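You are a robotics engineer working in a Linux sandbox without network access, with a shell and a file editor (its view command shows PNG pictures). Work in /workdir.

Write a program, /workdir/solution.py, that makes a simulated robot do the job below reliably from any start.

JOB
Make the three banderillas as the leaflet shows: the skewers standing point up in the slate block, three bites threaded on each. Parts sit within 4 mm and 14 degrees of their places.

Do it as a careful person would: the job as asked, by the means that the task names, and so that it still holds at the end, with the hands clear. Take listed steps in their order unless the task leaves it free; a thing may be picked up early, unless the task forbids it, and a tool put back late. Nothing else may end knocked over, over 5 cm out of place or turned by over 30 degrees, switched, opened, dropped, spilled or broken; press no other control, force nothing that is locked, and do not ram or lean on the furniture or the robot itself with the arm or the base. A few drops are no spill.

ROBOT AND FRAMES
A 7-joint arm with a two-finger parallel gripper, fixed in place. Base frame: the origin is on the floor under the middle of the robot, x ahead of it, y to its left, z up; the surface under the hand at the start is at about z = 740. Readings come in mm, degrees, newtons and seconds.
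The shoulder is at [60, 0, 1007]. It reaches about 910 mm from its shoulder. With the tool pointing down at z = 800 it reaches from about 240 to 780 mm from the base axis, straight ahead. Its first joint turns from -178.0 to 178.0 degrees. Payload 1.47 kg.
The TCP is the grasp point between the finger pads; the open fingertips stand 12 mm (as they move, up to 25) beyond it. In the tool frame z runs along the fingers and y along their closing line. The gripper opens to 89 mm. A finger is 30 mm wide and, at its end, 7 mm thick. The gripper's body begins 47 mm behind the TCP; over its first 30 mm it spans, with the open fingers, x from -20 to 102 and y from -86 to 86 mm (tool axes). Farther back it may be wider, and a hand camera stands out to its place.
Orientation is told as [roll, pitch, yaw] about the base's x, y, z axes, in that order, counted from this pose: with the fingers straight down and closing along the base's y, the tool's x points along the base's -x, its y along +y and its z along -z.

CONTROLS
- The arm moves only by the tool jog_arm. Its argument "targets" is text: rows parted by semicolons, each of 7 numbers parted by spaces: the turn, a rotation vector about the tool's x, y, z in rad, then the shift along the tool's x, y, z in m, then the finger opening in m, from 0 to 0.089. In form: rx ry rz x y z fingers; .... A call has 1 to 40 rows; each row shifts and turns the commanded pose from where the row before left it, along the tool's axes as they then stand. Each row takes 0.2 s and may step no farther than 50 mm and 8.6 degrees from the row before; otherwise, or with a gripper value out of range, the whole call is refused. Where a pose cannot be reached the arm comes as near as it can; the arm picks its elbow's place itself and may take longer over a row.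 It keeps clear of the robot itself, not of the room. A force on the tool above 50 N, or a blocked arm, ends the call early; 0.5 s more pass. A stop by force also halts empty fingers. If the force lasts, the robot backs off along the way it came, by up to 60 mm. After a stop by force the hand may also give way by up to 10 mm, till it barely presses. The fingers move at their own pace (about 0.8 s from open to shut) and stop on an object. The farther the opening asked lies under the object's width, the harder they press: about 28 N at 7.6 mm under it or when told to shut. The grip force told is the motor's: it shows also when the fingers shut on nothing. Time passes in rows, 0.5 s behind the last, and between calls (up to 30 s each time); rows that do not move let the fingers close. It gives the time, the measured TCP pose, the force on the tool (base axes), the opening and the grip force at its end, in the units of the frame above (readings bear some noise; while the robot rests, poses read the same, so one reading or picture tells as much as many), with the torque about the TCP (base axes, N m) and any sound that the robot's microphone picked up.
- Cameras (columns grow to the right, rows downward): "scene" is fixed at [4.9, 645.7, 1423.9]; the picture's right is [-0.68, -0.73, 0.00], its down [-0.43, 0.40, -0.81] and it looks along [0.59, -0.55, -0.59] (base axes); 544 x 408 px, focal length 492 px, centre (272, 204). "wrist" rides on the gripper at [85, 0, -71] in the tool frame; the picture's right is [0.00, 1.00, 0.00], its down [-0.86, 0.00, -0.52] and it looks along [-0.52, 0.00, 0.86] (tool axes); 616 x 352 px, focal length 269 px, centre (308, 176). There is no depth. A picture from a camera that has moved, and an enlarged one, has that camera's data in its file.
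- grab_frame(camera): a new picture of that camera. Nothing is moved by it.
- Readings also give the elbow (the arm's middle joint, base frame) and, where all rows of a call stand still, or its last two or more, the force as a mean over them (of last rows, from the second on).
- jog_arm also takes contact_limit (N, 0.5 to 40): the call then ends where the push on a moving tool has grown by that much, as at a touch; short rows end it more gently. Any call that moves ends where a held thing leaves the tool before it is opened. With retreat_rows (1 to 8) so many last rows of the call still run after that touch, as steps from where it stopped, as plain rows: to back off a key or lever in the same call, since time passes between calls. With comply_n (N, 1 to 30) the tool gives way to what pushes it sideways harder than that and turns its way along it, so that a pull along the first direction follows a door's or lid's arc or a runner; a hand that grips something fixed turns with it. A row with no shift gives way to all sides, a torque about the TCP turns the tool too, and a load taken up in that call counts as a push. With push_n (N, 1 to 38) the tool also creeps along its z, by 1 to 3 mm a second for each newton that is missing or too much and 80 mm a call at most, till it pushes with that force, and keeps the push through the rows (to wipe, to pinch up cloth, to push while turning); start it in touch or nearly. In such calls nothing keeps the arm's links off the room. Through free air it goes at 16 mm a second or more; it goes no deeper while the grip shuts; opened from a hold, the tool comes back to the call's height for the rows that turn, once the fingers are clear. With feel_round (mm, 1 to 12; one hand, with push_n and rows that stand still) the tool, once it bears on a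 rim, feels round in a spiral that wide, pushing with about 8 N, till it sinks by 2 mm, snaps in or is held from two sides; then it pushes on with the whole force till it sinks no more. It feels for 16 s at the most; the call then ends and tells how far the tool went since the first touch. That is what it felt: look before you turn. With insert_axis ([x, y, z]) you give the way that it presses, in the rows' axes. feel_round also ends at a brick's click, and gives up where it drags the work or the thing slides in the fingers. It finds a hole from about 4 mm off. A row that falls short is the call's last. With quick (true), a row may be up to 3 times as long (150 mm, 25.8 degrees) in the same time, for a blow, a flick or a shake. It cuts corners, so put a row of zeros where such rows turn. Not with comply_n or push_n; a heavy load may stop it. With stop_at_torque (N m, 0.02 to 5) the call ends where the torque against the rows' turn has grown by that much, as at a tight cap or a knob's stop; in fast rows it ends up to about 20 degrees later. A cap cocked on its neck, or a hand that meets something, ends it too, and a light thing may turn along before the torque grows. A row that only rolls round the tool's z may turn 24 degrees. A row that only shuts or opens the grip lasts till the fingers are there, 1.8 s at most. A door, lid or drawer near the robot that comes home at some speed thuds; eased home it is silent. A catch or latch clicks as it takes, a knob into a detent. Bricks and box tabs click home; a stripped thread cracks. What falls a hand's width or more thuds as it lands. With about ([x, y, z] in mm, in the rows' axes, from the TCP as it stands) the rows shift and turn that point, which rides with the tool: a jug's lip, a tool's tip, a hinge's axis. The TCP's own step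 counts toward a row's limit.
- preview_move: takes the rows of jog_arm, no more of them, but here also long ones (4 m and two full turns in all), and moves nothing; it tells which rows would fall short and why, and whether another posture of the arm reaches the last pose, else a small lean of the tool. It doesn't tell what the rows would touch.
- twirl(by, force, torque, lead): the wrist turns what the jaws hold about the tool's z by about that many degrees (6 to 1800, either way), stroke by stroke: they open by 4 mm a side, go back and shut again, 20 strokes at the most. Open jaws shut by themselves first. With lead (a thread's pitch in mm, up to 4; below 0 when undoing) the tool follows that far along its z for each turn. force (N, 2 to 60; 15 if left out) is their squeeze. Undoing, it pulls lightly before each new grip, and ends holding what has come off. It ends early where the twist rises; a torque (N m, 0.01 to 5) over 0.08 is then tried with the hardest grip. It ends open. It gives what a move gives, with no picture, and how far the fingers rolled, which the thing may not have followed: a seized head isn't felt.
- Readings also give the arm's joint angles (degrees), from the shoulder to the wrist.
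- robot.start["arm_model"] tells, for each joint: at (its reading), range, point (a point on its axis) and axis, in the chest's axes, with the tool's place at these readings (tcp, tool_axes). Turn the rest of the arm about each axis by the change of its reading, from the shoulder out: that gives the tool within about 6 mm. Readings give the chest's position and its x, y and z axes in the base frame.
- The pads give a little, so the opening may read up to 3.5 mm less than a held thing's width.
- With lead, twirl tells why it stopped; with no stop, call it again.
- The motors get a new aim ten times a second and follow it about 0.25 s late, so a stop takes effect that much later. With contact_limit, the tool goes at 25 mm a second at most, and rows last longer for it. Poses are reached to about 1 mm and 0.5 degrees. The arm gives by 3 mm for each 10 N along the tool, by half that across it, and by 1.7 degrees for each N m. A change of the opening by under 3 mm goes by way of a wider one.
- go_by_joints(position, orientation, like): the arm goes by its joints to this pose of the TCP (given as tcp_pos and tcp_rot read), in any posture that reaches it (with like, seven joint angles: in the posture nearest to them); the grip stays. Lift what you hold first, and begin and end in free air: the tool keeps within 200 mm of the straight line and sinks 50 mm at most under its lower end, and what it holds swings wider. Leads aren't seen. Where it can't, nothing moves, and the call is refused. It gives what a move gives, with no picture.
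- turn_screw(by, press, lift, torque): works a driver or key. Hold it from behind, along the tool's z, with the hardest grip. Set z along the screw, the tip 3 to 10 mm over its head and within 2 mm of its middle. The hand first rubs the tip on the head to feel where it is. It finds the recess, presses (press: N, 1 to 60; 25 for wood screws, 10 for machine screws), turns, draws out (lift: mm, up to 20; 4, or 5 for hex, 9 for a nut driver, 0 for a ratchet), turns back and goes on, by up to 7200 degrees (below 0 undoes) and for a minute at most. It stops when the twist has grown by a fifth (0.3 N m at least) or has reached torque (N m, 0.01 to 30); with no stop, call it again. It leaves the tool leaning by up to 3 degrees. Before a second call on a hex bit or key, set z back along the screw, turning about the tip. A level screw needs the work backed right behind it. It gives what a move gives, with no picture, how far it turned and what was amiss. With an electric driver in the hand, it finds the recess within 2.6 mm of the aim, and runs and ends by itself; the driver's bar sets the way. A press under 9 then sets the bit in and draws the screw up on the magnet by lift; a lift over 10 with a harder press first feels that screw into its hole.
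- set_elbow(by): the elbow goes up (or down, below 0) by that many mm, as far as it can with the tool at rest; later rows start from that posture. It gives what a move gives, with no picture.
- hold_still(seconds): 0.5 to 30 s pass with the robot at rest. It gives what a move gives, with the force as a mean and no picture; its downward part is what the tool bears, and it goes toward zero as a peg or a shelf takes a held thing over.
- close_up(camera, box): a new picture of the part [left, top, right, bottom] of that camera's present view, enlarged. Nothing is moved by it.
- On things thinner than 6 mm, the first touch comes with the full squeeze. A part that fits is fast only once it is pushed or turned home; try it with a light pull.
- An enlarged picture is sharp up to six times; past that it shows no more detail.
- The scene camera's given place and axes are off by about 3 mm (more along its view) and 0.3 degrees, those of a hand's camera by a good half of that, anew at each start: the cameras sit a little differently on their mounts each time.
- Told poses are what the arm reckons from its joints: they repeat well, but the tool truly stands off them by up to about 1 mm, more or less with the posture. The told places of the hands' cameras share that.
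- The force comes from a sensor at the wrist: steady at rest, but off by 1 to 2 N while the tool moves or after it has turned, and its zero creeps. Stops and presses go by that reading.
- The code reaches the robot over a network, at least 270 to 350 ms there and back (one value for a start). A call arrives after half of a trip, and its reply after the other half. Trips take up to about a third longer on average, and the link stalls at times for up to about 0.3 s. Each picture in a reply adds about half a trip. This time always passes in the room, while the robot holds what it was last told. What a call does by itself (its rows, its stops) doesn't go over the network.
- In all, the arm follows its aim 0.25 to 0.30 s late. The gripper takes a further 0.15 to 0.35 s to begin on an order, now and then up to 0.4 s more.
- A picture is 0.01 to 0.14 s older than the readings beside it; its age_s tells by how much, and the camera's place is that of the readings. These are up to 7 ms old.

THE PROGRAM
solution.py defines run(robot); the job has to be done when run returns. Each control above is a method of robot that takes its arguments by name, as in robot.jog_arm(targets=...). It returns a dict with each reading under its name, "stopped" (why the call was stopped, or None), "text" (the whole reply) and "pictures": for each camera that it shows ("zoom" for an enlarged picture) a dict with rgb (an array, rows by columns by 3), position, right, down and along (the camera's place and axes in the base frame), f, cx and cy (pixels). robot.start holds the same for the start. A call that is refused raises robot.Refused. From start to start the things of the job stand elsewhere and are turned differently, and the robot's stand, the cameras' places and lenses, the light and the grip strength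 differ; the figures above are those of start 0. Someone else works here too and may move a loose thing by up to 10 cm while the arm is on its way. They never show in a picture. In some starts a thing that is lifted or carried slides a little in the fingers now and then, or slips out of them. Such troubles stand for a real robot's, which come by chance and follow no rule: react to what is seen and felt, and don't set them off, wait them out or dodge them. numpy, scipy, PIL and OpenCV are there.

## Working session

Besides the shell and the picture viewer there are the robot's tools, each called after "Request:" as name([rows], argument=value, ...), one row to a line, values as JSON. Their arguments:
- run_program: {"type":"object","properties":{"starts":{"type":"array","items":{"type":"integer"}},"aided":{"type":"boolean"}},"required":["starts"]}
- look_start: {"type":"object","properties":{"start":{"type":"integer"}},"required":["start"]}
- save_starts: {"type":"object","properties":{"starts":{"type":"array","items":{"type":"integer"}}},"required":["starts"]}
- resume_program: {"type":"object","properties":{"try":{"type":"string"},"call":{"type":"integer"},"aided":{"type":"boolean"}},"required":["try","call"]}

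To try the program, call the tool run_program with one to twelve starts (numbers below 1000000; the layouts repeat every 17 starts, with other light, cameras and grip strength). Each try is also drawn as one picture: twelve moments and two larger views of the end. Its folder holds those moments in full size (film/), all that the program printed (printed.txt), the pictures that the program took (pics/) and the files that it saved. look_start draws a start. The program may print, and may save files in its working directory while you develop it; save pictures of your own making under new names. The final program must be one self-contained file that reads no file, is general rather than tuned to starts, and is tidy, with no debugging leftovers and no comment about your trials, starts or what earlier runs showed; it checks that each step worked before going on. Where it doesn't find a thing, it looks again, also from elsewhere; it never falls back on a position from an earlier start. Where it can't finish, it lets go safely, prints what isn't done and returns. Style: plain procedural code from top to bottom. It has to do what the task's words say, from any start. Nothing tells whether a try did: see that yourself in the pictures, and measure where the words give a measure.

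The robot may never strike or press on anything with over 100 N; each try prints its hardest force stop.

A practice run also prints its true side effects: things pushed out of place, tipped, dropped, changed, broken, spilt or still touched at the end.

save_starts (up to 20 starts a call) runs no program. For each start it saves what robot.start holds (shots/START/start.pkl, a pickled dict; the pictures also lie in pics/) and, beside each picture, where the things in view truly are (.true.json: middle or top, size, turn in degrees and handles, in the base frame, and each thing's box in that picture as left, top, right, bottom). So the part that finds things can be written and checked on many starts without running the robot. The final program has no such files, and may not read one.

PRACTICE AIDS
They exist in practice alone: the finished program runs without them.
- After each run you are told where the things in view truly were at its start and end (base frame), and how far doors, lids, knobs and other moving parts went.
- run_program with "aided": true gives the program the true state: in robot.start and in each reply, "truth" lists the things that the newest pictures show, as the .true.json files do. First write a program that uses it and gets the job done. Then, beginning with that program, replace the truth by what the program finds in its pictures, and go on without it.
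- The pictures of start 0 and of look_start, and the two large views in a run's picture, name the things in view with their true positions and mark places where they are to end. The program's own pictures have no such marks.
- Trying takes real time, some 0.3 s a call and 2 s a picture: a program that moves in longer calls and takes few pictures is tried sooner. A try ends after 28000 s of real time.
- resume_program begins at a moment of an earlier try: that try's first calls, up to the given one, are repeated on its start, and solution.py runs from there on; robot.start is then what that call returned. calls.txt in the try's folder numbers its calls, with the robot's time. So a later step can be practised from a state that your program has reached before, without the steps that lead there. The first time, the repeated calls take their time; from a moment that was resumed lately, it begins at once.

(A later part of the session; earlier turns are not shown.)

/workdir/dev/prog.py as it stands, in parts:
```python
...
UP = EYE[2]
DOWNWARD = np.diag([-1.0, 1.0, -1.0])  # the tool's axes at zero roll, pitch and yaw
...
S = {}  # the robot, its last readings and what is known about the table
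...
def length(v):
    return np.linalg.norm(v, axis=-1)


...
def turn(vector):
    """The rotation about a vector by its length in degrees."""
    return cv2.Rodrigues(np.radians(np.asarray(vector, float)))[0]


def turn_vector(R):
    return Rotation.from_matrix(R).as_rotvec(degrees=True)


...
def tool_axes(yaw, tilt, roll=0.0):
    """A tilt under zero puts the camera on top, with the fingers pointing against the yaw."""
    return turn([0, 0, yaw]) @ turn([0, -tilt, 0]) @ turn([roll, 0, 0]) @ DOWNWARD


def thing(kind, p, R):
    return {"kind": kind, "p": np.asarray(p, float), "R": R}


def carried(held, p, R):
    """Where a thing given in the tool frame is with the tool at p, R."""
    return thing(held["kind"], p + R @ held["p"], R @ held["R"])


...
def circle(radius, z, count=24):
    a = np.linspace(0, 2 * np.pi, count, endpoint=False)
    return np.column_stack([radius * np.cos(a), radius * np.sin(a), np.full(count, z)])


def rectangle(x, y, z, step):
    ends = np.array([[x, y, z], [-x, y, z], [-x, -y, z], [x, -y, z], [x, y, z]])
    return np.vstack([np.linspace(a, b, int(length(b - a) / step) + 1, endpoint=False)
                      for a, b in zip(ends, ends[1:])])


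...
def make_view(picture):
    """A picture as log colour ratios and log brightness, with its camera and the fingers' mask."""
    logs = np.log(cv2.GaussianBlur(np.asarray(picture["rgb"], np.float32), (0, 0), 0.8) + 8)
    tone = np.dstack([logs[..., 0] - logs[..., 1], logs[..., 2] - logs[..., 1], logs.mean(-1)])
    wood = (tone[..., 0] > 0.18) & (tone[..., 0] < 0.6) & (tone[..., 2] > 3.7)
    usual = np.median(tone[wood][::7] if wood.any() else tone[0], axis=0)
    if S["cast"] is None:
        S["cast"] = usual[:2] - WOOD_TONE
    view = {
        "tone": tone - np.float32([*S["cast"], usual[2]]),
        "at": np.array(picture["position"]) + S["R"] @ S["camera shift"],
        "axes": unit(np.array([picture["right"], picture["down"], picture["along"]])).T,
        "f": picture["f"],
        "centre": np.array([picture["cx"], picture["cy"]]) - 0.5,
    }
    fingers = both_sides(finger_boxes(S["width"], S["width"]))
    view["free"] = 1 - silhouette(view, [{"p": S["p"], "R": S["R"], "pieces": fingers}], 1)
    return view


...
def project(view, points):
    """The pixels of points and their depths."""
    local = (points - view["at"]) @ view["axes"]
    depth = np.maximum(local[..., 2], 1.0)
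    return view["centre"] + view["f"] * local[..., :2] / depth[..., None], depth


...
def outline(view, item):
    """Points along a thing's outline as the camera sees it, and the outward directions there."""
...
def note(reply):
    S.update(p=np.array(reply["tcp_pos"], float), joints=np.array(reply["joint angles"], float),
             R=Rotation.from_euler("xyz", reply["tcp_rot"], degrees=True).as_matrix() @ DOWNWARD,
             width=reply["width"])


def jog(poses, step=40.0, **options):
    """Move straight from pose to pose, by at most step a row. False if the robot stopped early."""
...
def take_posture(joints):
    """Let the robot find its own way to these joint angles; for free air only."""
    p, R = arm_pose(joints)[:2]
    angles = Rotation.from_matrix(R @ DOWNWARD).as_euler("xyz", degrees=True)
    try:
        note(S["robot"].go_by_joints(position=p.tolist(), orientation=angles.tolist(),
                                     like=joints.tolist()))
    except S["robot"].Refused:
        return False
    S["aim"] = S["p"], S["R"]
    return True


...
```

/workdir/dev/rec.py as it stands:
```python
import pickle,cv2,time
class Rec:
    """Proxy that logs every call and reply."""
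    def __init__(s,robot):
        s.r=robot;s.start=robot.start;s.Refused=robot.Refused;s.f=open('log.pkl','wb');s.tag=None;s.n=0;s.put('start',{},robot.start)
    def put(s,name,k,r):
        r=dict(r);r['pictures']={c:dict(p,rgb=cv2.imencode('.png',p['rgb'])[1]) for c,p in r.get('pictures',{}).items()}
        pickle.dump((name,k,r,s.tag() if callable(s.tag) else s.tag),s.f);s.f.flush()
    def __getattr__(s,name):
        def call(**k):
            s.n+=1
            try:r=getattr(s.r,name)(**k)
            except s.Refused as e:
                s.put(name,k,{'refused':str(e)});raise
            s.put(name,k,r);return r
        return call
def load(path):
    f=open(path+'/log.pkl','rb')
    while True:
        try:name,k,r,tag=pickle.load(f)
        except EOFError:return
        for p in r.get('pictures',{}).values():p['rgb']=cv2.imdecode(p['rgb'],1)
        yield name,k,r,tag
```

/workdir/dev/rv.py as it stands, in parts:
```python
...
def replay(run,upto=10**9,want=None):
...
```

View /workdir/pics/a.png

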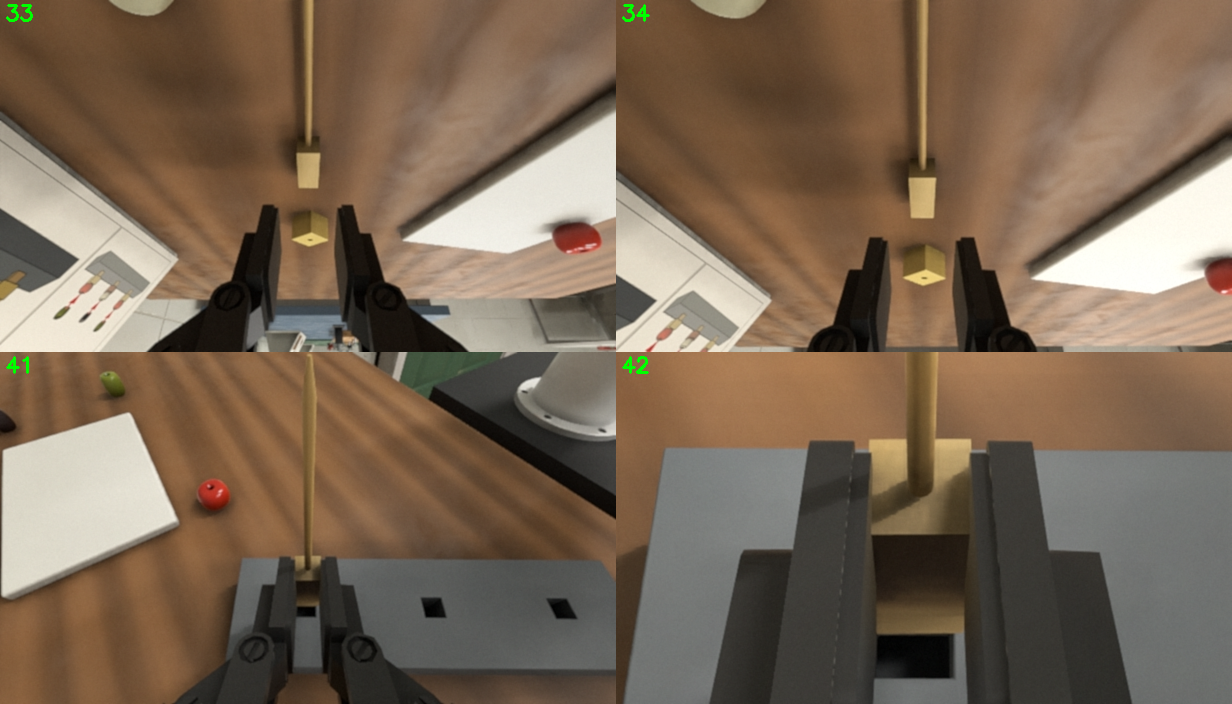

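```bash
cd /workdir; cat > /tmp/a.py <<'E'
import sys;sys.path.insert(0,'dev')
from rv import *
V=replay(sys.argv[1],170,lambda i,t:False)
cp,cR=V[0]['p'],V[0]['R']
for i,v in V.items():
    if v['n']=='go_by_joints':
        cp,cR=np.array(v['k']['position']),Rotation.from_euler('xyz',v['k']['orientation'],degrees=True).as_matrix()@DOWNWARD
    elif v['n']=='jog_arm':
        p0=cp
        for row in v['k']['targets'].split(';'):
            a=np.array(row.split(),float);cp=cp+cR@a[3:6]*1000;cR=cR@turn(np.degrees(a[:3]))
    else:continue
    if 30<i<100:print(i,v['tag'].split('/')[-1][:8],'cmd',(cp-p0).round(1),'moved',(v['p']-V[i-1]['p']).round(1),'err',(v['p']-cp).round(1),turn_vector(v['R']@cR.T).round(1),'STOP' if v['r'].get('stopped') else '')
    if v['r'].get('stopped'):cp=np.r_[cp[:2],v['p'][2]]
E
python /tmp/a.py 016_start0; grep -n "update_slate" runs/016_start0/trace.txt | awk '{print $1,$6,$7,$8,$12}' | awk 'NR%6==0' | head -30
```

```text
32 travel cmd [  61.5   11.3 -129.8] moved [  61.2   11.8 -129.1] err [-0.5  0.2 -0. ] [ 0.1 -0.1 -0.1] 
35 settle cmd [ 1.1 -0.5 -8. ] moved [ 1.4 -0.8 -8.3] err [-0.3 -0.1 -0.3] [ 0.1 -0.1 -0. ] 
36 settle cmd [-0.4 -0.5 -1. ] moved [-0.9 -0.7 -1. ] err [-0.8 -0.2 -0.3] [-0.2  0.  -0. ] 
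37 pick cmd [ -0.  -0. -32.] moved [  0.2   0.5 -31.5] err [-0.5  0.3  0.2] [-0.2 -0.   0. ] 
38 pick cmd [0. 0. 0.] moved [-0.1  0.  -0.2] err [-0.6  0.3 -0. ] [-0.2 -0.  -0.1] 
39 pick cmd [ 0.  0. 40.] moved [-0.2 -0.4 39.8] err [-0.9 -0.1 -0.2] [-0.2  0.  -0. ] 
40 travel cmd [-175.9 -205.4   19.2] moved [-175.8 -205.6   18.9] err [-0.8 -0.3 -0.6] [-0.1 -0.2  0.1] 
43 travel cmd [ 1.7 -0.6  1.1] moved [ 1.5 -0.6  1.6] err [-0.9 -0.4 -0. ] [-0.1 -0.2  0. ] 
46 travel cmd [1.3 2.1 3.2] moved [1.9 2.6 3.4] err [-0.3  0.1  0.1] [ 0.  -0.1  0. ] 
49 settle cmd [ -0.4  -1.  -17.5] moved [ -0.9  -1.2 -17.9] err [-0.8 -0.  -0.3] [ 0.  -0.2  0.1] 
50 settle cmd [ 0.4  0.  -0.5] moved [0.2 0.1 0.1] err [-1.   0.   0.3] [-0.1 -0.3  0.2] 
51 settle cmd [ 0.2 -0.1 -0.6] moved [-0.4  0.  -1.1] err [-1.6  0.1 -0.3] [-0.1 -0.4  0.2] 
52 settle cmd [ 0.6 -0.1  0.5] moved [ 1.7 -0.2  1.2] err [-0.5 -0.1  0.4] [ 0.3 -0.2 -0.2] 
53 travel cmd [-1.   0.2 15.3] moved [-1.8  0.  14.7] err [-1.3 -0.3 -0.3] [-0.2  0.1 -0.1] 
56 settle cmd [  0.4   0.9 -14.7] moved [  1.    1.2 -14.7] err [-0.7  0.  -0.2] [ 0.2 -0.1 -0.2] 
57 settle cmd [ 0.1 -0.1  0.6] moved [ 0.  -0.2  1.2] err [-0.8 -0.1  0.4] [ 0.1 -0.1 -0.2] 
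58 settle cmd [ 0.1  0.1 -0.6] moved [ 0.1 -0.1 -1.2] err [-0.8 -0.3 -0.3] [-0.  -0.  -0.2] 
59 settle cmd [0.  0.2 0.6] moved [-0.1  0.3  1. ] err [-1.  -0.2  0.1] [-0.1  0.  -0.2] 
60 lower_on cmd [  0.1  -0.1 -13.4] moved [ 0.2  0.  -9.4] err [-0.9 -0.2  4.1] [-0.2  0.  -0.2] STOP
61 lower_on cmd [-0.  -0.1 25. ] moved [-0.4  0.3 25.3] err [-1.3  0.2  0.3] [ 0.1 -0.2 -0.2] 
62 travel cmd [-0.1 -0.1 -0. ] moved [ 0.   0.  -0.2] err [-1.2  0.3  0.1] [-0.  -0.1 -0.2] 
65 settle cmd [ -0.2   0.  -16.2] moved [ -0.1   0.1 -16.6] err [-1.2  0.4 -0.3] [ 0.  -0.2 -0.1] 
66 settle cmd [ 0.3 -0.5  0.3] moved [ 0.7 -0.8  0. ] err [-0.7  0.1 -0.6] [-0.1 -0.1  0.1] 
67 settle cmd [-0.4  0.3  0.3] moved [-0.8  0.8  0.9] err [-1.1  0.7  0. ] [-0.3  0.1  0.3] 
68 settle cmd [ 0.4 -0.5 -0.6] moved [ 1.1 -0.9 -0.9] err [-0.4  0.3 -0.3] [-0.  -0.1 -0.1] 
69 lower_on cmd [ -0.8   0.4 -12.7] moved [-1.7 -0.2 -9.4] err [-1.3 -0.2  3. ] [-0.3 -0.   0.1] STOP
70 lower_on cmd [ 0.  -0.1 25.7] moved [ 0.6  0.7 26.3] err [-0.7  0.6  0.6] [-0.2 -0.1  0.1] 
71 travel cmd [1.  0.6 0. ] moved [ 1.4  0.  -0.2] err [-0.3  0.   0.4] [-0.  -0.3 -0.3] 
74 settle cmd [ -0.5  -1.  -17.3] moved [ -0.7  -0.4 -18.1] err [-0.5  0.7 -0.4] [ 0.1 -0.1 -0.2] 
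75 settle cmd [-0.8 -0.9  0.4] moved [-0.9 -1.1  1.2] err [-0.6  0.4  0.4] [ 0.4 -0.2 -0. ] 
76 settle cmd [ 0.1  0.2 -0.8] moved [ 0.  -0.5 -1.1] err [-0.6 -0.3  0.1] [0.3 0.1 0.1] 
77 settle cmd [0.1 0.7 0.3] moved [0.3 1.9 0.2] err [-0.4  0.9 -0. ] [-0.1 -0.1 -0.2] 
78 lower_on cmd [ -0.2  -1.2 -12.9] moved [-0.6 -2.4 -8.3] err [-0.7 -0.4  4.6] [ 0.2 -0.1 -0. ] STOP
79 lower_on cmd [ 0.   0.1 24.4] moved [ 0.2  0.5 24.3] err [-0.6  0.1 -0.1] [ 0.2 -0.1 -0.1] 
82 travel cmd [-204.2  261.2  -19.5] moved [-204.   262.   -19.8] err [-0.4  0.8 -0.4] [ 0.2 -0.3 -0.2] 
83 park cmd [ -0.1  -0.1 -40. ] moved [  0.4   0.2 -40.1] err [ 0.1  1.1 -0.5] [ 0.2 -0.3 -0.3] 
84 park cmd [0. 0. 0.] moved [0. 0. 0.] err [ 0.1  1.1 -0.5] [ 0.2 -0.3 -0.3] 
85 park cmd [ 0.1  0.1 40. ] moved [-0.1  0.2 40.4] err [-0.1  1.2 -0.1] [ 0.1 -0.1 -0.2] 
86 travel cmd [-46.2 -64.8 127.9] moved [-47.2 -64.8 126.7] err [-1.1  1.2 -1.4] [-0.1 -0.3 -0.2] 
87 take_pos cmd [-47.  -65.4 128.1] moved [ 0.2 -2.5  1.6] err [-0.1 -0.7  0.1] [-0.1  0.  -0.3] 
90 travel cmd [  46.7   67.7 -130. ] moved [  47.1   68.6 -130. ] err [0.3 0.2 0.1] [ 0.1 -0.1  0.2] 
93 settle cmd [ 1.3  0.9 -8. ] moved [ 0.6  0.6 -8.5] err [-0.4 -0.1 -0.4] [ 0.1 -0.1  0.2] 
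94 settle cmd [ 0.6 -1.   0.4] moved [ 0.9 -0.6  0.5] err [-0.1  0.3 -0.3] [-0.1 -0.   0.2] 
95 pick cmd [ -0.1  -0.  -32. ] moved [ -0.2  -0.1 -31.4] err [-0.2  0.2  0.3] [-0.2  0.   0.2] 
96 pick cmd [0. 0. 0.] moved [-0.1  0.   0.1] err [-0.3  0.2  0.4] [-0.2  0.   0.2] 
97 pick cmd [ 0.1  0.  40. ] moved [ 0.4  0.4 39.8] err [-0.   0.6  0.2] [-0.2  0.   0.2] 
98 travel cmd [ 446.7 -204.9  412.4] moved [ 447.  -205.3  411.6] err [ 0.3  0.1 -0.6] [ 0.  0. -0.] 
99 travel cmd [-245.4  -59.5 -394.1] moved [-246.1  -59.2 -392.6] err [-0.4  0.5  1. ] [ 0.1 -0.  -0.2] 
40:73 slate[413.0, 89.1, 755.7] yaw147
88:130 slate[413.0, 89.3, 755.8] yaw147
145:191 slate[413.1, 89.6, 755.8] yaw147
189:236 slate[413.2, 89.3, 755.8] yaw147
229:278 slate[413.2, 90.1, 756.0] yaw147
293:343 slate[413.3, 89.3, 755.9] yaw147
339:396 slate[412.2, 99.9, 755.8] yaw148
```

```bash
cd /workdir; cat > dev/exp_head.py <<'E'
import sys;sys.path.insert(0,'/workdir/dev')
from prog import *
from rec import Rec
def begin(robot,opening):
    robot=Rec(robot)
    S.update({"robot": robot, "cast": None, "camera shift": np.zeros(3), "slate": None, "boards": [],"leaflet": [], "loose": [], "built": [0, 0, 0], "held": None, "lost at": None,"misses": []})
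    note(robot.start);S.update(aim=(S['p'],S['R']),opening=opening);return robot
def truth(name):
    r=S['robot'].grab_frame(camera='wrist')
    return [(t['centre'],t['tilt'],t['yaw']) for t in r['truth'] if name in t['name'] and length(t['centre']-S['p'])<130]
E
cat > solution.py <<'E'
import sys;sys.path.insert(0,'/workdir/dev')
from exp_head import *
def run(robot):
    robot=begin(robot,3)
    p0,R0=S['p'],tool_axes(57.3,-65.3)
    p0=np.array([492.2,65.2,816.])
    for off in ([1.5,0,0],[0,1.2,0],[-2,-2,0],[.6,.6,0]):
        jog([(p0+turn([0,0,57])@off+UP*8,R0)])
        print(off,truth('skewer'))
        ok=jog([(p0+turn([0,0,57])@off-UP*14,R0)],step=2,contact_limit=3)
        print(' touch',ok,S['p'],truth('skewer'))
        if not ok:
            t=robot.hold_still(seconds=.5)['time_s']
            r=robot.jog_arm(targets='0 0 0 0 0 0 0.003;0 0 0 0 0 0 0.003',push_n=4,feel_round=3,insert_axis=(-UP@S['R']).tolist());note(r);S['aim']=S['p'],S['R']
            print(' feel',r['time_s']-t,r['tcp_pos'],r['tcp_rot'],r['ft_force'],r['stopped'],'|',r['text'].split('\n')[-1],truth('skewer'),truth('slate'))
        jog([(np.r_[S['p'][:2],824],S['R'])],step=8)
E
```

```text
(no output)
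```

Request:
resume_program(try="016_start0", call=40, aided=true)

```text
start 0: the program ran to its end; ended at 130 s after 36 calls; force stops 0; side effects: bn skewer0 is still touched; picture: runs/017_start0/film.png
truly, at the start (base frame, mm): slate block middle [412.0, 88.0, 756.0], turned 147.0 degrees; skewer middle [666.0, 247.0, 746.0], turned 87.0 degrees; cheese cube middle [671.0, 378.0, 750.0], turned 39.0 degrees; cherry pepper middle [458.0, 381.0, 760.0], turned 58.0 degrees; green olive middle [582.0, 116.0, 753.0], turned -57.0 degrees; skewer middle [755.0, -63.0, 746.0], turned 111.0 degrees; chorizo piece middle [888.0, -94.0, 749.0], turned 174.0 degrees; cocktail onion middle [711.0, 190.0, 749.0], turned 10.0 degrees; black olive middle [660.0, -332.0, 751.0], turned -42.0 degrees; skewer middle [709.0, -227.0, 746.0], turned 82.0 degrees; cheese cube middle [616.0, 51.0, 750.0], turned 89.0 degrees; cherry pepper middle [492.0, -94.0, 750.0], turned 55.0 degrees; green olive middle [534.0, -343.0, 753.0], turned 166.0 degrees; small board middle [595.0, -180.0, 745.0], turned -90.0 degrees
truly, at the end (base frame, mm): slate block middle [409.0, 89.0, 756.0], turned 148.0 degrees; skewer middle [479.0, 49.0, 850.0], turned -125.0 degrees; cheese cube middle [671.0, 378.0, 750.0], turned 39.0 degrees; cherry pepper middle [458.0, 381.0, 760.0], turned 58.0 degrees; green olive middle [582.0, 116.0, 753.0], turned -57.0 degrees; skewer middle [755.0, -63.0, 746.0], turned 111.0 degrees; cocktail onion middle [711.0, 190.0, 749.0], turned 10.0 degrees; black olive middle [660.0, -332.0, 751.0], turned -42.0 degrees; skewer middle [709.0, -227.0, 746.0], turned 82.0 degrees; cherry pepper middle [492.0, -94.0, 750.0],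 turned 55.0 degrees; green olive middle [534.0, -343.0, 753.0], turned 166.0 degrees; small board middle [595.0, -180.0, 745.0], turned -90.0 degrees; small board middle [495.0, 344.0, 745.0], turned -109.0 degrees
[1.5, 0, 0] [([480.0, 45.0, 849.0], 0, -122.0)]
 touch False [493.1  66.  807.3] [([480.0, 45.0, 833.0], 0, -122.0)]
 feel 3.9000000000000057 [493.0, 66.4, 795.8] [0.0, 65.8, 57.0] [0.7, 0.3, 0.7] stopped in row 2: it sank and bears again, or is held from two sides; the commanded pose is now the measured one | stopped in row 2: it sank and bears again, or is held from two sides; the commanded pose is now the measured one [([480.0, 46.0, 821.0], 1, -123.0)] [([412.0, 88.0, 756.0], 0, 147.0)]
[0, 1.2, 0] [([478.0, 45.0, 849.0], 0, -123.0)]
 touch False [491.3  65.9 807.3] [([478.0, 45.0, 833.0], 0, -123.0)]
 feel 19.10000000000001 [490.2, 66.5, 795.8] [1.0, 66.1, 56.4] [2.8, -0.7, -0.1] None | chest axes: [[1.0, 0.0, -0.0001], [0.0, 1.0, 0.0], [0.0001, 0.0, 1.0]] [([477.0, 46.0, 821.0], 1, -125.0)] [([409.0, 89.0, 756.0], 0, 148.0)]
[-2, -2, 0] [([478.0, 42.0, 848.0], 1, -122.0)]
 touch False [491.7  63.5 808.9] [([478.0, 42.0, 834.0], 1, -122.0)]
 feel 7.3999999999999915 [489.2, 67.2, 795.6] [0.2, 65.5, 57.3] [-0.3, -0.7, 1.0] stopped in row 2: it sank and bears again, or is held from two sides; the commanded pose is now the measured one | stopped in row 2: it sank and bears again, or is held from two sides; the commanded pose is now the measured one [([476.0, 46.0, 821.0], 0, -122.0)] [([409.0, 89.0, 756.0], 0, 148.0)]
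[0.6, 0.6, 0] [([479.0, 45.0, 849.0], 0, -122.0)]
 touch False [492.3  66.4 808.6] [([479.0, 45.0, 834.0], 0, -122.0)]
 feel 9.5 [491.7, 67.7, 796.3] [-0.2, 65.7, 55.3] [-0.3, 0.2, 0.5] stopped in row 2: it sank and bears again, or is held from two sides; the commanded pose is now the measured one | stopped in row 2: it sank and bears again, or is held from two sides; the commanded pose is now the measured one [([479.0, 49.0, 822.0], 3, -126.0)] [([409.0, 89.0, 756.0], 0, 148.0)]
```

```bash
cd /workdir; cat > solution.py <<'E'
import sys;sys.path.insert(0,'/workdir/dev')
from exp_head import *
def run(robot):
    robot=begin(robot,3)
    p0,R0=S['p'],tool_axes(57.0,-65.2)
    p0=np.array([492.2,65.2,816.]);A=turn([0,0,57])
    for off in [[x,0,0] for x in(0,.5,-.5,1,-1,1.5,-1.5,2,-2,3)]+[[0,x,0] for x in(.5,-.5,1,-1,1.5,-1.5,2,-2,3)]:
        jog([(p0+A@off+UP*8,R0)]);jog([(p0+A@off-UP*2,R0)]);a=((S['p']-p0)@A).round(1)[:2]
        robot.close_up(camera='wrist',box=[257,200,360,259])
        ok=jog([(p0+A@off-UP*14,R0)],step=1,contact_limit=2)
        print(off[:2],a,ok,((S['p']-p0)@A).round(1))
        jog([(np.r_[S['p'][:2],824],S['R'])],step=8)
    print(truth('slate'))
E
```

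```text
(no output)
```

Request:
resume_program(try="016_start0", call=40, aided=true)

```text
start 0: the program ran to its end; ended at 194 s after 96 calls; force stops 0; side effects: bn skewer0 is still touched; picture: runs/018_start0/film.png
truly, at the start (base frame, mm): slate block middle [412.0, 88.0, 756.0], turned 147.0 degrees; skewer middle [666.0, 247.0, 746.0], turned 87.0 degrees; cheese cube middle [671.0, 378.0, 750.0], turned 39.0 degrees; cherry pepper middle [458.0, 381.0, 760.0], turned 58.0 degrees; green olive middle [582.0, 116.0, 753.0], turned -57.0 degrees; skewer middle [755.0, -63.0, 746.0], turned 111.0 degrees; chorizo piece middle [888.0, -94.0, 749.0], turned 174.0 degrees; cocktail onion middle [711.0, 190.0, 749.0], turned 10.0 degrees; black olive middle [660.0, -332.0, 751.0], turned -42.0 degrees; skewer middle [709.0, -227.0, 746.0], turned 82.0 degrees; cheese cube middle [616.0, 51.0, 750.0], turned 89.0 degrees; cherry pepper middle [492.0, -94.0, 750.0], turned 55.0 degrees; green olive middle [534.0, -343.0, 753.0], turned 166.0 degrees; small board middle [595.0, -180.0, 745.0], turned -90.0 degrees
truly, at the end (base frame, mm): slate block middle [412.0, 88.0, 756.0], turned 147.0 degrees; skewer middle [476.0, 46.0, 849.0], turned -123.0 degrees; cheese cube middle [671.0, 378.0, 750.0], turned 39.0 degrees; cherry pepper middle [458.0, 381.0, 760.0], turned 58.0 degrees; green olive middle [582.0, 116.0, 753.0], turned -57.0 degrees; skewer middle [755.0, -63.0, 746.0], turned 111.0 degrees; cocktail onion middle [711.0, 190.0, 749.0], turned 10.0 degrees; black olive middle [660.0, -332.0, 751.0], turned -42.0 degrees; skewer middle [709.0, -227.0, 746.0], turned 82.0 degrees; cherry pepper middle [492.0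, -94.0, 750.0], turned 55.0 degrees; green olive middle [534.0, -343.0, 753.0], turned 166.0 degrees; small board middle [595.0, -180.0, 745.0], turned -90.0 degrees; small board middle [495.0, 344.0, 745.0], turned -109.0 degrees
[0, 0] [ 0.  -0.2] True [  0.1  -0.4 -13.5]
[0.5, 0] [ 0.6 -0.3] True [  0.1  -0.4 -12.9]
[-0.5, 0] [-1.4  0.1] False [-0.6 -0.  -8. ]
[1, 0] [ 1.1 -0.2] True [  0.7   0.1 -13.4]
[-1, 0] [-1.9 -0.2] False [-1.5 -0.3 -7.3]
[1.5, 0] [1.3 0.2] False [ 1.2  0.4 -9. ]
[-1.5, 0] [-1.3 -0.5] False [-1.2 -0.5 -7.4]
[2, 0] [ 1.7 -0.4] False [ 1.3 -0.1 -8.5]
[-2, 0] [-2.2  0.4] False [-1.9  0.2 -7. ]
[3, 0] [2.9 0.6] False [ 3.1  0.1 -7.1]
[0, 0.5] [-0.7  0.6] False [-0.1  0.7 -8.8]
[0, -0.5] [-0.8 -0.9] False [-0.4 -0.6 -8.3]
[0, 1] [-0.7  1.5] False [-0.   0.9 -8.6]
[0, -1] [-0.7 -1.4] False [-0.3 -1.2 -8.2]
[0, 1.5] [-0.5  1.6] False [-0.1  0.9 -8.8]
[0, -1.5] [-0.2 -0.6] False [ 0.1 -0.4 -8.6]
[0, 2] [-0.8  1.9] False [-0.7  1.5 -7.9]
[0, -2] [-0.1 -1.5] False [ 0.1 -1.4 -7.7]
[0, 3] [-0.   2.6] False [ 0.3  2.5 -7. ]
[([412.0, 88.0, 756.0], 0, 147.0)]
```

```bash
cd /workdir; cat > solution.py <<'E'
import sys;sys.path.insert(0,'/workdir/dev')
from exp_head import *
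import prog
def run(robot):
    robot=begin(robot,3)
    L={};n0=prog.note
    def nt(r):L['r']=r;n0(r)
    prog.note=nt
    p0,R0=S['p'],tool_axes(57.0,-65.2);A=turn([0,0,57])
    p0=np.array([492.2,65.2,816.])+A@[.45,-.15,0]
    for opt in (dict(contact_limit=8,comply_n=1),dict(contact_limit=10)):
      print(opt)
      for off in [[x,0,0] for x in(.8,-.8,1.4,-1.4)]+[[0,x,0] for x in(.8,-.8,1.4,-1.4,3)]:
        S['aim']=S['p'],S['R']
        jog([(p0+A@off+UP*8,R0)]);jog([(p0+A@off-UP*2,R0)]);S['aim']=S['p'],S['R']
        ok=jog([(p0+A@off-UP*5,R0),(p0+A@off-UP*17,R0)],step=1.5,**opt)
        print(off[:2],ok,((S['p']-p0)@A).round(1),turn_vector(S['R']@R0.T).round(1),(L['r']['ft_force']@A).round(1),(L['r']['stopped'] or '')[:50])
        jog([(np.r_[S['p'][:2],824],S['R'])],step=8)
      print(truth('slate'),truth('skewer'),S['p'])
E
```

```text
(no output)
```

Request:
resume_program(try="016_start0", call=40, aided=true)

```text
start 0: the program ran to its end; ended at 184 s after 76 calls; force stops 0; side effects: bn skewer0 is still touched; picture: runs/019_start0/film.png
truly, at the start (base frame, mm): slate block middle [412.0, 88.0, 756.0], turned 147.0 degrees; skewer middle [666.0, 247.0, 746.0], turned 87.0 degrees; cheese cube middle [671.0, 378.0, 750.0], turned 39.0 degrees; cherry pepper middle [458.0, 381.0, 760.0], turned 58.0 degrees; green olive middle [582.0, 116.0, 753.0], turned -57.0 degrees; skewer middle [755.0, -63.0, 746.0], turned 111.0 degrees; chorizo piece middle [888.0, -94.0, 749.0], turned 174.0 degrees; cocktail onion middle [711.0, 190.0, 749.0], turned 10.0 degrees; black olive middle [660.0, -332.0, 751.0], turned -42.0 degrees; skewer middle [709.0, -227.0, 746.0], turned 82.0 degrees; cheese cube middle [616.0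, 51.0, 750.0], turned 89.0 degrees; cherry pepper middle [492.0, -94.0, 750.0], turned 55.0 degrees; green olive middle [534.0, -343.0, 753.0], turned 166.0 degrees; small board middle [595.0, -180.0, 745.0], turned -90.0 degrees
truly, at the end (base frame, mm): slate block middle [412.0, 88.0, 756.0], turned 147.0 degrees; skewer middle [477.0, 46.0, 849.0], turned -123.0 degrees; cheese cube middle [671.0, 378.0, 750.0], turned 39.0 degrees; cherry pepper middle [458.0, 381.0, 760.0], turned 58.0 degrees; green olive middle [582.0, 116.0, 753.0], turned -57.0 degrees; skewer middle [755.0, -63.0, 746.0], turned 111.0 degrees; cocktail onion middle [711.0, 190.0, 749.0], turned 10.0 degrees; black olive middle [660.0, -332.0, 751.0], turned -42.0 degrees; skewer middle [709.0, -227.0, 746.0], turned 82.0 degrees; cherry pepper middle [492.0, -94.0, 750.0], turned 55.0 degrees; green olive middle [534.0, -343.0, 753.0], turned 166.0 degrees; small board middle [595.0, -180.0, 745.0], turned -90.0 degrees; small board middle [495.0, 344.0, 745.0], turned -109.0 degrees
{'contact_limit': 8, 'comply_n': 1}
[0.8, 0] True [  0.6   0.4 -17.3] [-0.3  0.1 -0.1] [ 0.2 -0.2 -0.2] 
[-0.8, 0] False [-0.6 -0.4 -8.5] [-0.1 -0.1 -0.2] [0.1 0.6 0.4] stopped in row 10: the force on the tool changed b
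[1.4, 0] True [  0.8   0.8 -16.7] [-0.5  0.2  0.4] [-0.1 -0.1 -0.3] 
[-1.4, 0] False [-0.5 -0.3 -9. ] [ 0.3  0.2 -0.1] [ 0.3  0.1 -0.4] stopped in row 9: the force on the tool changed by
[0, 0.8] True [ -0.3   1.1 -17.5] [-0.1 -0.2  0.4] [-0.3 -0.5  0.6] 
[0, -0.8] False [-0.4 -0.9 -8.5] [ 0.   0.4 -0.3] [-0.1  0.7  0.9] stopped in row 9: the force on the tool changed by
[0, 1.4] True [  0.1   1.  -17.2] [-0.7  0.2 -0.2] [ 1.7 -1.  -0.2] 
[0, -1.4] False [ 0.4 -0.5 -8.5] [-0.1  0.2 -0.2] [-0.4  0.7  0.6] stopped in row 10: the force on the tool changed b
[0, 3] False [ 0.2  2.8 -7.3] [ 0.3 -0.1  0.3] [-0.1  0.2  0.7] stopped in row 8: the force on the tool changed by
[([412.0, 88.0, 756.0], 0, 147.0)] [([477.0, 46.0, 849.0], 1, -122.0)] [490.6  67.3 824.1]
{'contact_limit': 10}
[0.8, 0] True [  0.1  -0.1 -18. ] [-0.   0.2  0.3] [-0.2 -0.1  0.3] 
[-0.8, 0] True [ -0.6   0.  -16.9] [-0.  -0.6 -0.2] [0.1 0.2 0.5] 
[1.4, 0] False [ 1.  -0.7 -8.3] [-0.2  0.3 -0.3] [-1.7  0.2  1.4] stopped in row 10: the force on the tool changed b
[-1.4, 0] False [-0.7 -0.8 -8.7] [-0.5  0.4 -0.3] [0.3 0.5 0.1] stopped in row 9: the force on the tool changed by
[0, 0.8] True [ -0.4   0.4 -16.3] [-0.1  0.   0.2] [0.  0.  0.2] 
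[0, -0.8] False [ 0.4 -0.2 -8.5] [ 0.  -0.1  0.1] [-0.8  0.5  0.8] stopped in row 10: the force on the tool changed b
[0, 1.4] True [  0.    1.1 -16.9] [-0.  -0.4  0.1] [-0.5 -3.1  1.1] 
[0, -1.4] False [ 0.2 -1.7 -7.4] [-0.3  0.  -0.1] [-0.   0.2  0.5] stopped in row 9: the force on the tool changed by
[0, 3] False [ 0.5  2.8 -7.5] [-0.4 -0.1 -0.2] [ 0.1 -0.3  0.4] stopped in row 9: the force on the tool changed by
[([412.0, 88.0, 756.0], 0, 147.0)] [([477.0, 46.0, 849.0], 1, -123.0)] [490.2  67.4 823.5]
```

```bash
cd /workdir; cat > solution.py <<'E'
import sys;sys.path.insert(0,'/workdir/dev')
from exp_head import *
import prog
def run(robot):
    robot=begin(robot,3)
    L={};n0=prog.note
    def nt(r):L['r']=r;n0(r)
    prog.note=nt
    p0,R0=S['p'],tool_axes(57.0,-65.2);A=turn([0,0,57])
    p0=np.array([492.2,65.2,816.])+A@[.3,.2,0]
    for opt in ('wiggle','push'):
      print(opt)
      for off in [[x,0,0] for x in(.8,-.8,1.5,-1.5)]+[[0,x,0] for x in(.8,-.8,1.5,-1.5,3)]+[[1.2,1.2,0],[-1.2,-1.2,0]]:
        S['aim']=S['p'],S['R'];c=p0+A@off
        jog([(c+UP*8,R0)]);jog([(c-UP*2,R0)]);S['aim']=S['p'],S['R']
        if opt=='wiggle':
            ok=jog([(c-UP*5,R0)]+[(c-UP*(6.5+.25*k)+turn([0,0,60*k])[:,0]*.8,R0) for k in range(22)]+[(c-UP*17,R0)],step=1.5,contact_limit=12)
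        else:
            jog([(c-UP*5.5,R0)])
            nt(robot.jog_arm(targets='0 0 0 0 0 0 0.003;0 0 0 0 0 0 0.003',push_n=4,insert_axis=(-UP@S['R']).tolist()));S['aim']=S['p'],S['R'];ok=''
        print(off[:2],ok,((S['p']-p0)@A).round(1),turn_vector(S['R']@R0.T).round(1),(L['r']['ft_force']@A).round(1),(L['r']['stopped'] or '')[:20])
        jog([(np.r_[S['p'][:2],824],S['R'])],step=8)
      print(truth('slate'),truth('skewer'),S['p'])
E
```

```text
(no output)
```

Request:
resume_program(try="016_start0", call=40, aided=true)

```text
start 0: the program ran to its end; ended at 250 s after 103 calls; force stops 0; side effects: bn skewer0 is still touched; picture: runs/020_start0/film.png
truly, at the start (base frame, mm): slate block middle [412.0, 88.0, 756.0], turned 147.0 degrees; skewer middle [666.0, 247.0, 746.0], turned 87.0 degrees; cheese cube middle [671.0, 378.0, 750.0], turned 39.0 degrees; cherry pepper middle [458.0, 381.0, 760.0], turned 58.0 degrees; green olive middle [582.0, 116.0, 753.0], turned -57.0 degrees; skewer middle [755.0, -63.0, 746.0], turned 111.0 degrees; chorizo piece middle [888.0, -94.0, 749.0], turned 174.0 degrees; cocktail onion middle [711.0, 190.0, 749.0], turned 10.0 degrees; black olive middle [660.0, -332.0, 751.0], turned -42.0 degrees; skewer middle [709.0, -227.0, 746.0], turned 82.0 degrees; cheese cube middle [616.0, 51.0, 750.0], turned 89.0 degrees; cherry pepper middle [492.0, -94.0, 750.0], turned 55.0 degrees; green olive middle [534.0, -343.0, 753.0], turned 166.0 degrees; small board middle [595.0, -180.0, 745.0], turned -90.0 degrees
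truly, at the end (base frame, mm): slate block middle [412.0, 88.0, 756.0], turned 147.0 degrees; skewer middle [479.0, 43.0, 849.0], turned -123.0 degrees; cheese cube middle [671.0, 378.0, 750.0], turned 39.0 degrees; cherry pepper middle [458.0, 381.0, 760.0], turned 58.0 degrees; green olive middle [582.0, 116.0, 753.0], turned -57.0 degrees; cocktail onion middle [711.0, 190.0, 749.0], turned 10.0 degrees; black olive middle [660.0, -332.0, 751.0], turned -42.0 degrees; skewer middle [709.0, -227.0, 746.0], turned 82.0 degrees; cherry pepper middle [492.0, -94.0, 750.0], turned 55.0 degrees; green olive middle [534.0, -343.0, 753.0], turned 166.0 degrees; small board middle [595.0, -180.0, 745.0], turned -90.0 degrees; small board middle [495.0, 344.0, 745.0], turned -109.0 degrees
wiggle
[0.8, 0] True [  0.9   0.7 -17.7] [-0.3  0.1 -0.2] [ 0.3 -0.1 -0.7] 
[-0.8, 0] True [ -0.6  -0.4 -16.6] [ 0.  -0.1  0.2] [0.6 0.2 0.3] 
[1.5, 0] True [  0.9   0.2 -17.1] [-0.  -0.  -0.3] [-2.1  0.1  0. ] 
[-1.5, 0] False [-1.4  1.1 -8. ] [-0.3  0.3  0.1] [0.  0.1 1.8] stopped in row 28: t
[0, 0.8] True [  0.7   0.5 -16.4] [ 0.1 -0.1 -0.2] [ 2.7 -1.   1.3] 
[0, -0.8] True [  0.3  -0.4 -17. ] [ 0.3 -0.1  0.1] [ 2.3 -0.2  0.7] 
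[0, 1.5] True [ -0.3   0.7 -16.9] [ 0.1 -0.1  0.2] [ 0.1 -1.   0.4] 
[0, -1.5] True [ -0.3  -0.6 -16.8] [ 0.2  0.1 -0.1] [-0.2  2.9  1.8] 
[0, 3] False [ 0.1  3.5 -7.7] [-0.   0.1  0. ] [-0.5  0.3  1.2] stopped in row 28: t
[1.2, 1.2] True [  0.7   0.6 -17. ] [-0.2 -0.2 -0.2] [-0.7 -2.4  1.9] 
[-1.2, -1.2] False [-0.5 -0.8 -8.7] [-0.3 -0.  -0.4] [ 1.7 -0.3  0.1] stopped in row 29: t
[([412.0, 88.0, 756.0], 0, 147.0)] [([478.0, 44.0, 849.0], 0, -123.0)] [491.3  64.4 823.5]
push
[0.8, 0]  [ 0.8  0.1 -8.9] [-0.3  0.1  0.1] [ 0.5 -0.2 -0.1] 
[-0.8, 0]  [-0.7  0.  -8.6] [ 0.   0.4 -0. ] [ 0.6 -0.1  0.3] 
[1.5, 0]  [ 1.4  0.7 -8.4] [-0.  -0.2 -0. ] [-0.5  0.5  1.9] 
[-1.5, 0]  [-1.8 -0.3 -7.8] [-0.3  0.1  0.1] [0.3 0.1 2.1] 
[0, 0.8]  [ 0.5  0.3 -8.7] [ 0.2 -0.3 -0.4] [-0.2 -0.5  0.6] 
[0, -0.8]  [ 0.4 -0.8 -8.8] [-0.2  0.1  0.1] [-0.1  0.3  0.5] 
[0, 1.5]  [ 0.5  2.3 -7.5] [-0.3  0.1  0.1] [-0.4  0.7  2.7] 
[0, -1.5]  [-0.5 -1.6 -7.7] [-0.1  0.  -0. ] [-0.5  1.1  3. ] 
[0, 3]  [-0.1  2.8 -7.8] [-0.4  0.3  0.1] [-0.4  0.4  2.5] 
[1.2, 1.2]  [ 1.7  0.8 -8.2] [-0.1  0.1 -0.4] [-0.8  0.7  1. ] 
[-1.2, -1.2]  [-0.8 -1.  -8.4] [0.  0.  0.1] [-0.6  0.1  0.2] 
[([412.0, 88.0, 756.0], 0, 147.0)] [([479.0, 43.0, 849.0], 0, -123.0)] [492.4  64.2 824.1]
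```

```bash
cd /workdir; cat > /tmp/a.py <<'E'
import sys;sys.path.insert(0,'dev')
from rv import *
V=replay('016_start0',42,lambda i,t:i>40)
held=thing('skewer',[-7.7,-.6,29.2],turn([0,115,0]))
ims=[]
for i in(41,42):
    v=V[i];p=carried(held,v['p'],v['R']);k=3 if i==41 else 2
    im=cv2.resize(v['rgb'],None,fx=k,fy=k,interpolation=cv2.INTER_CUBIC)
    pts=np.vstack([outline(v,p)[0],p['p']+rectangle(6,6,18,1)@p['R'].T])
    for u in project(v,pts)[0]:cv2.circle(im,tuple(np.int32((u+.5)*k)),1,(0,255,255),-1)
    if i==41:print(project(v,(p['p']+p['R'][:,2]*106)[None]))
    ims.append(im[:704,750:1100] if i==41 else im[:,300:950])
cv2.imwrite('pics/a.png',np.hstack(ims)[...,::-1])
E
python /tmp/a.py
```

```text
(array([[306.9650292 ,   1.28003813]]), array([47.77916643]))
```

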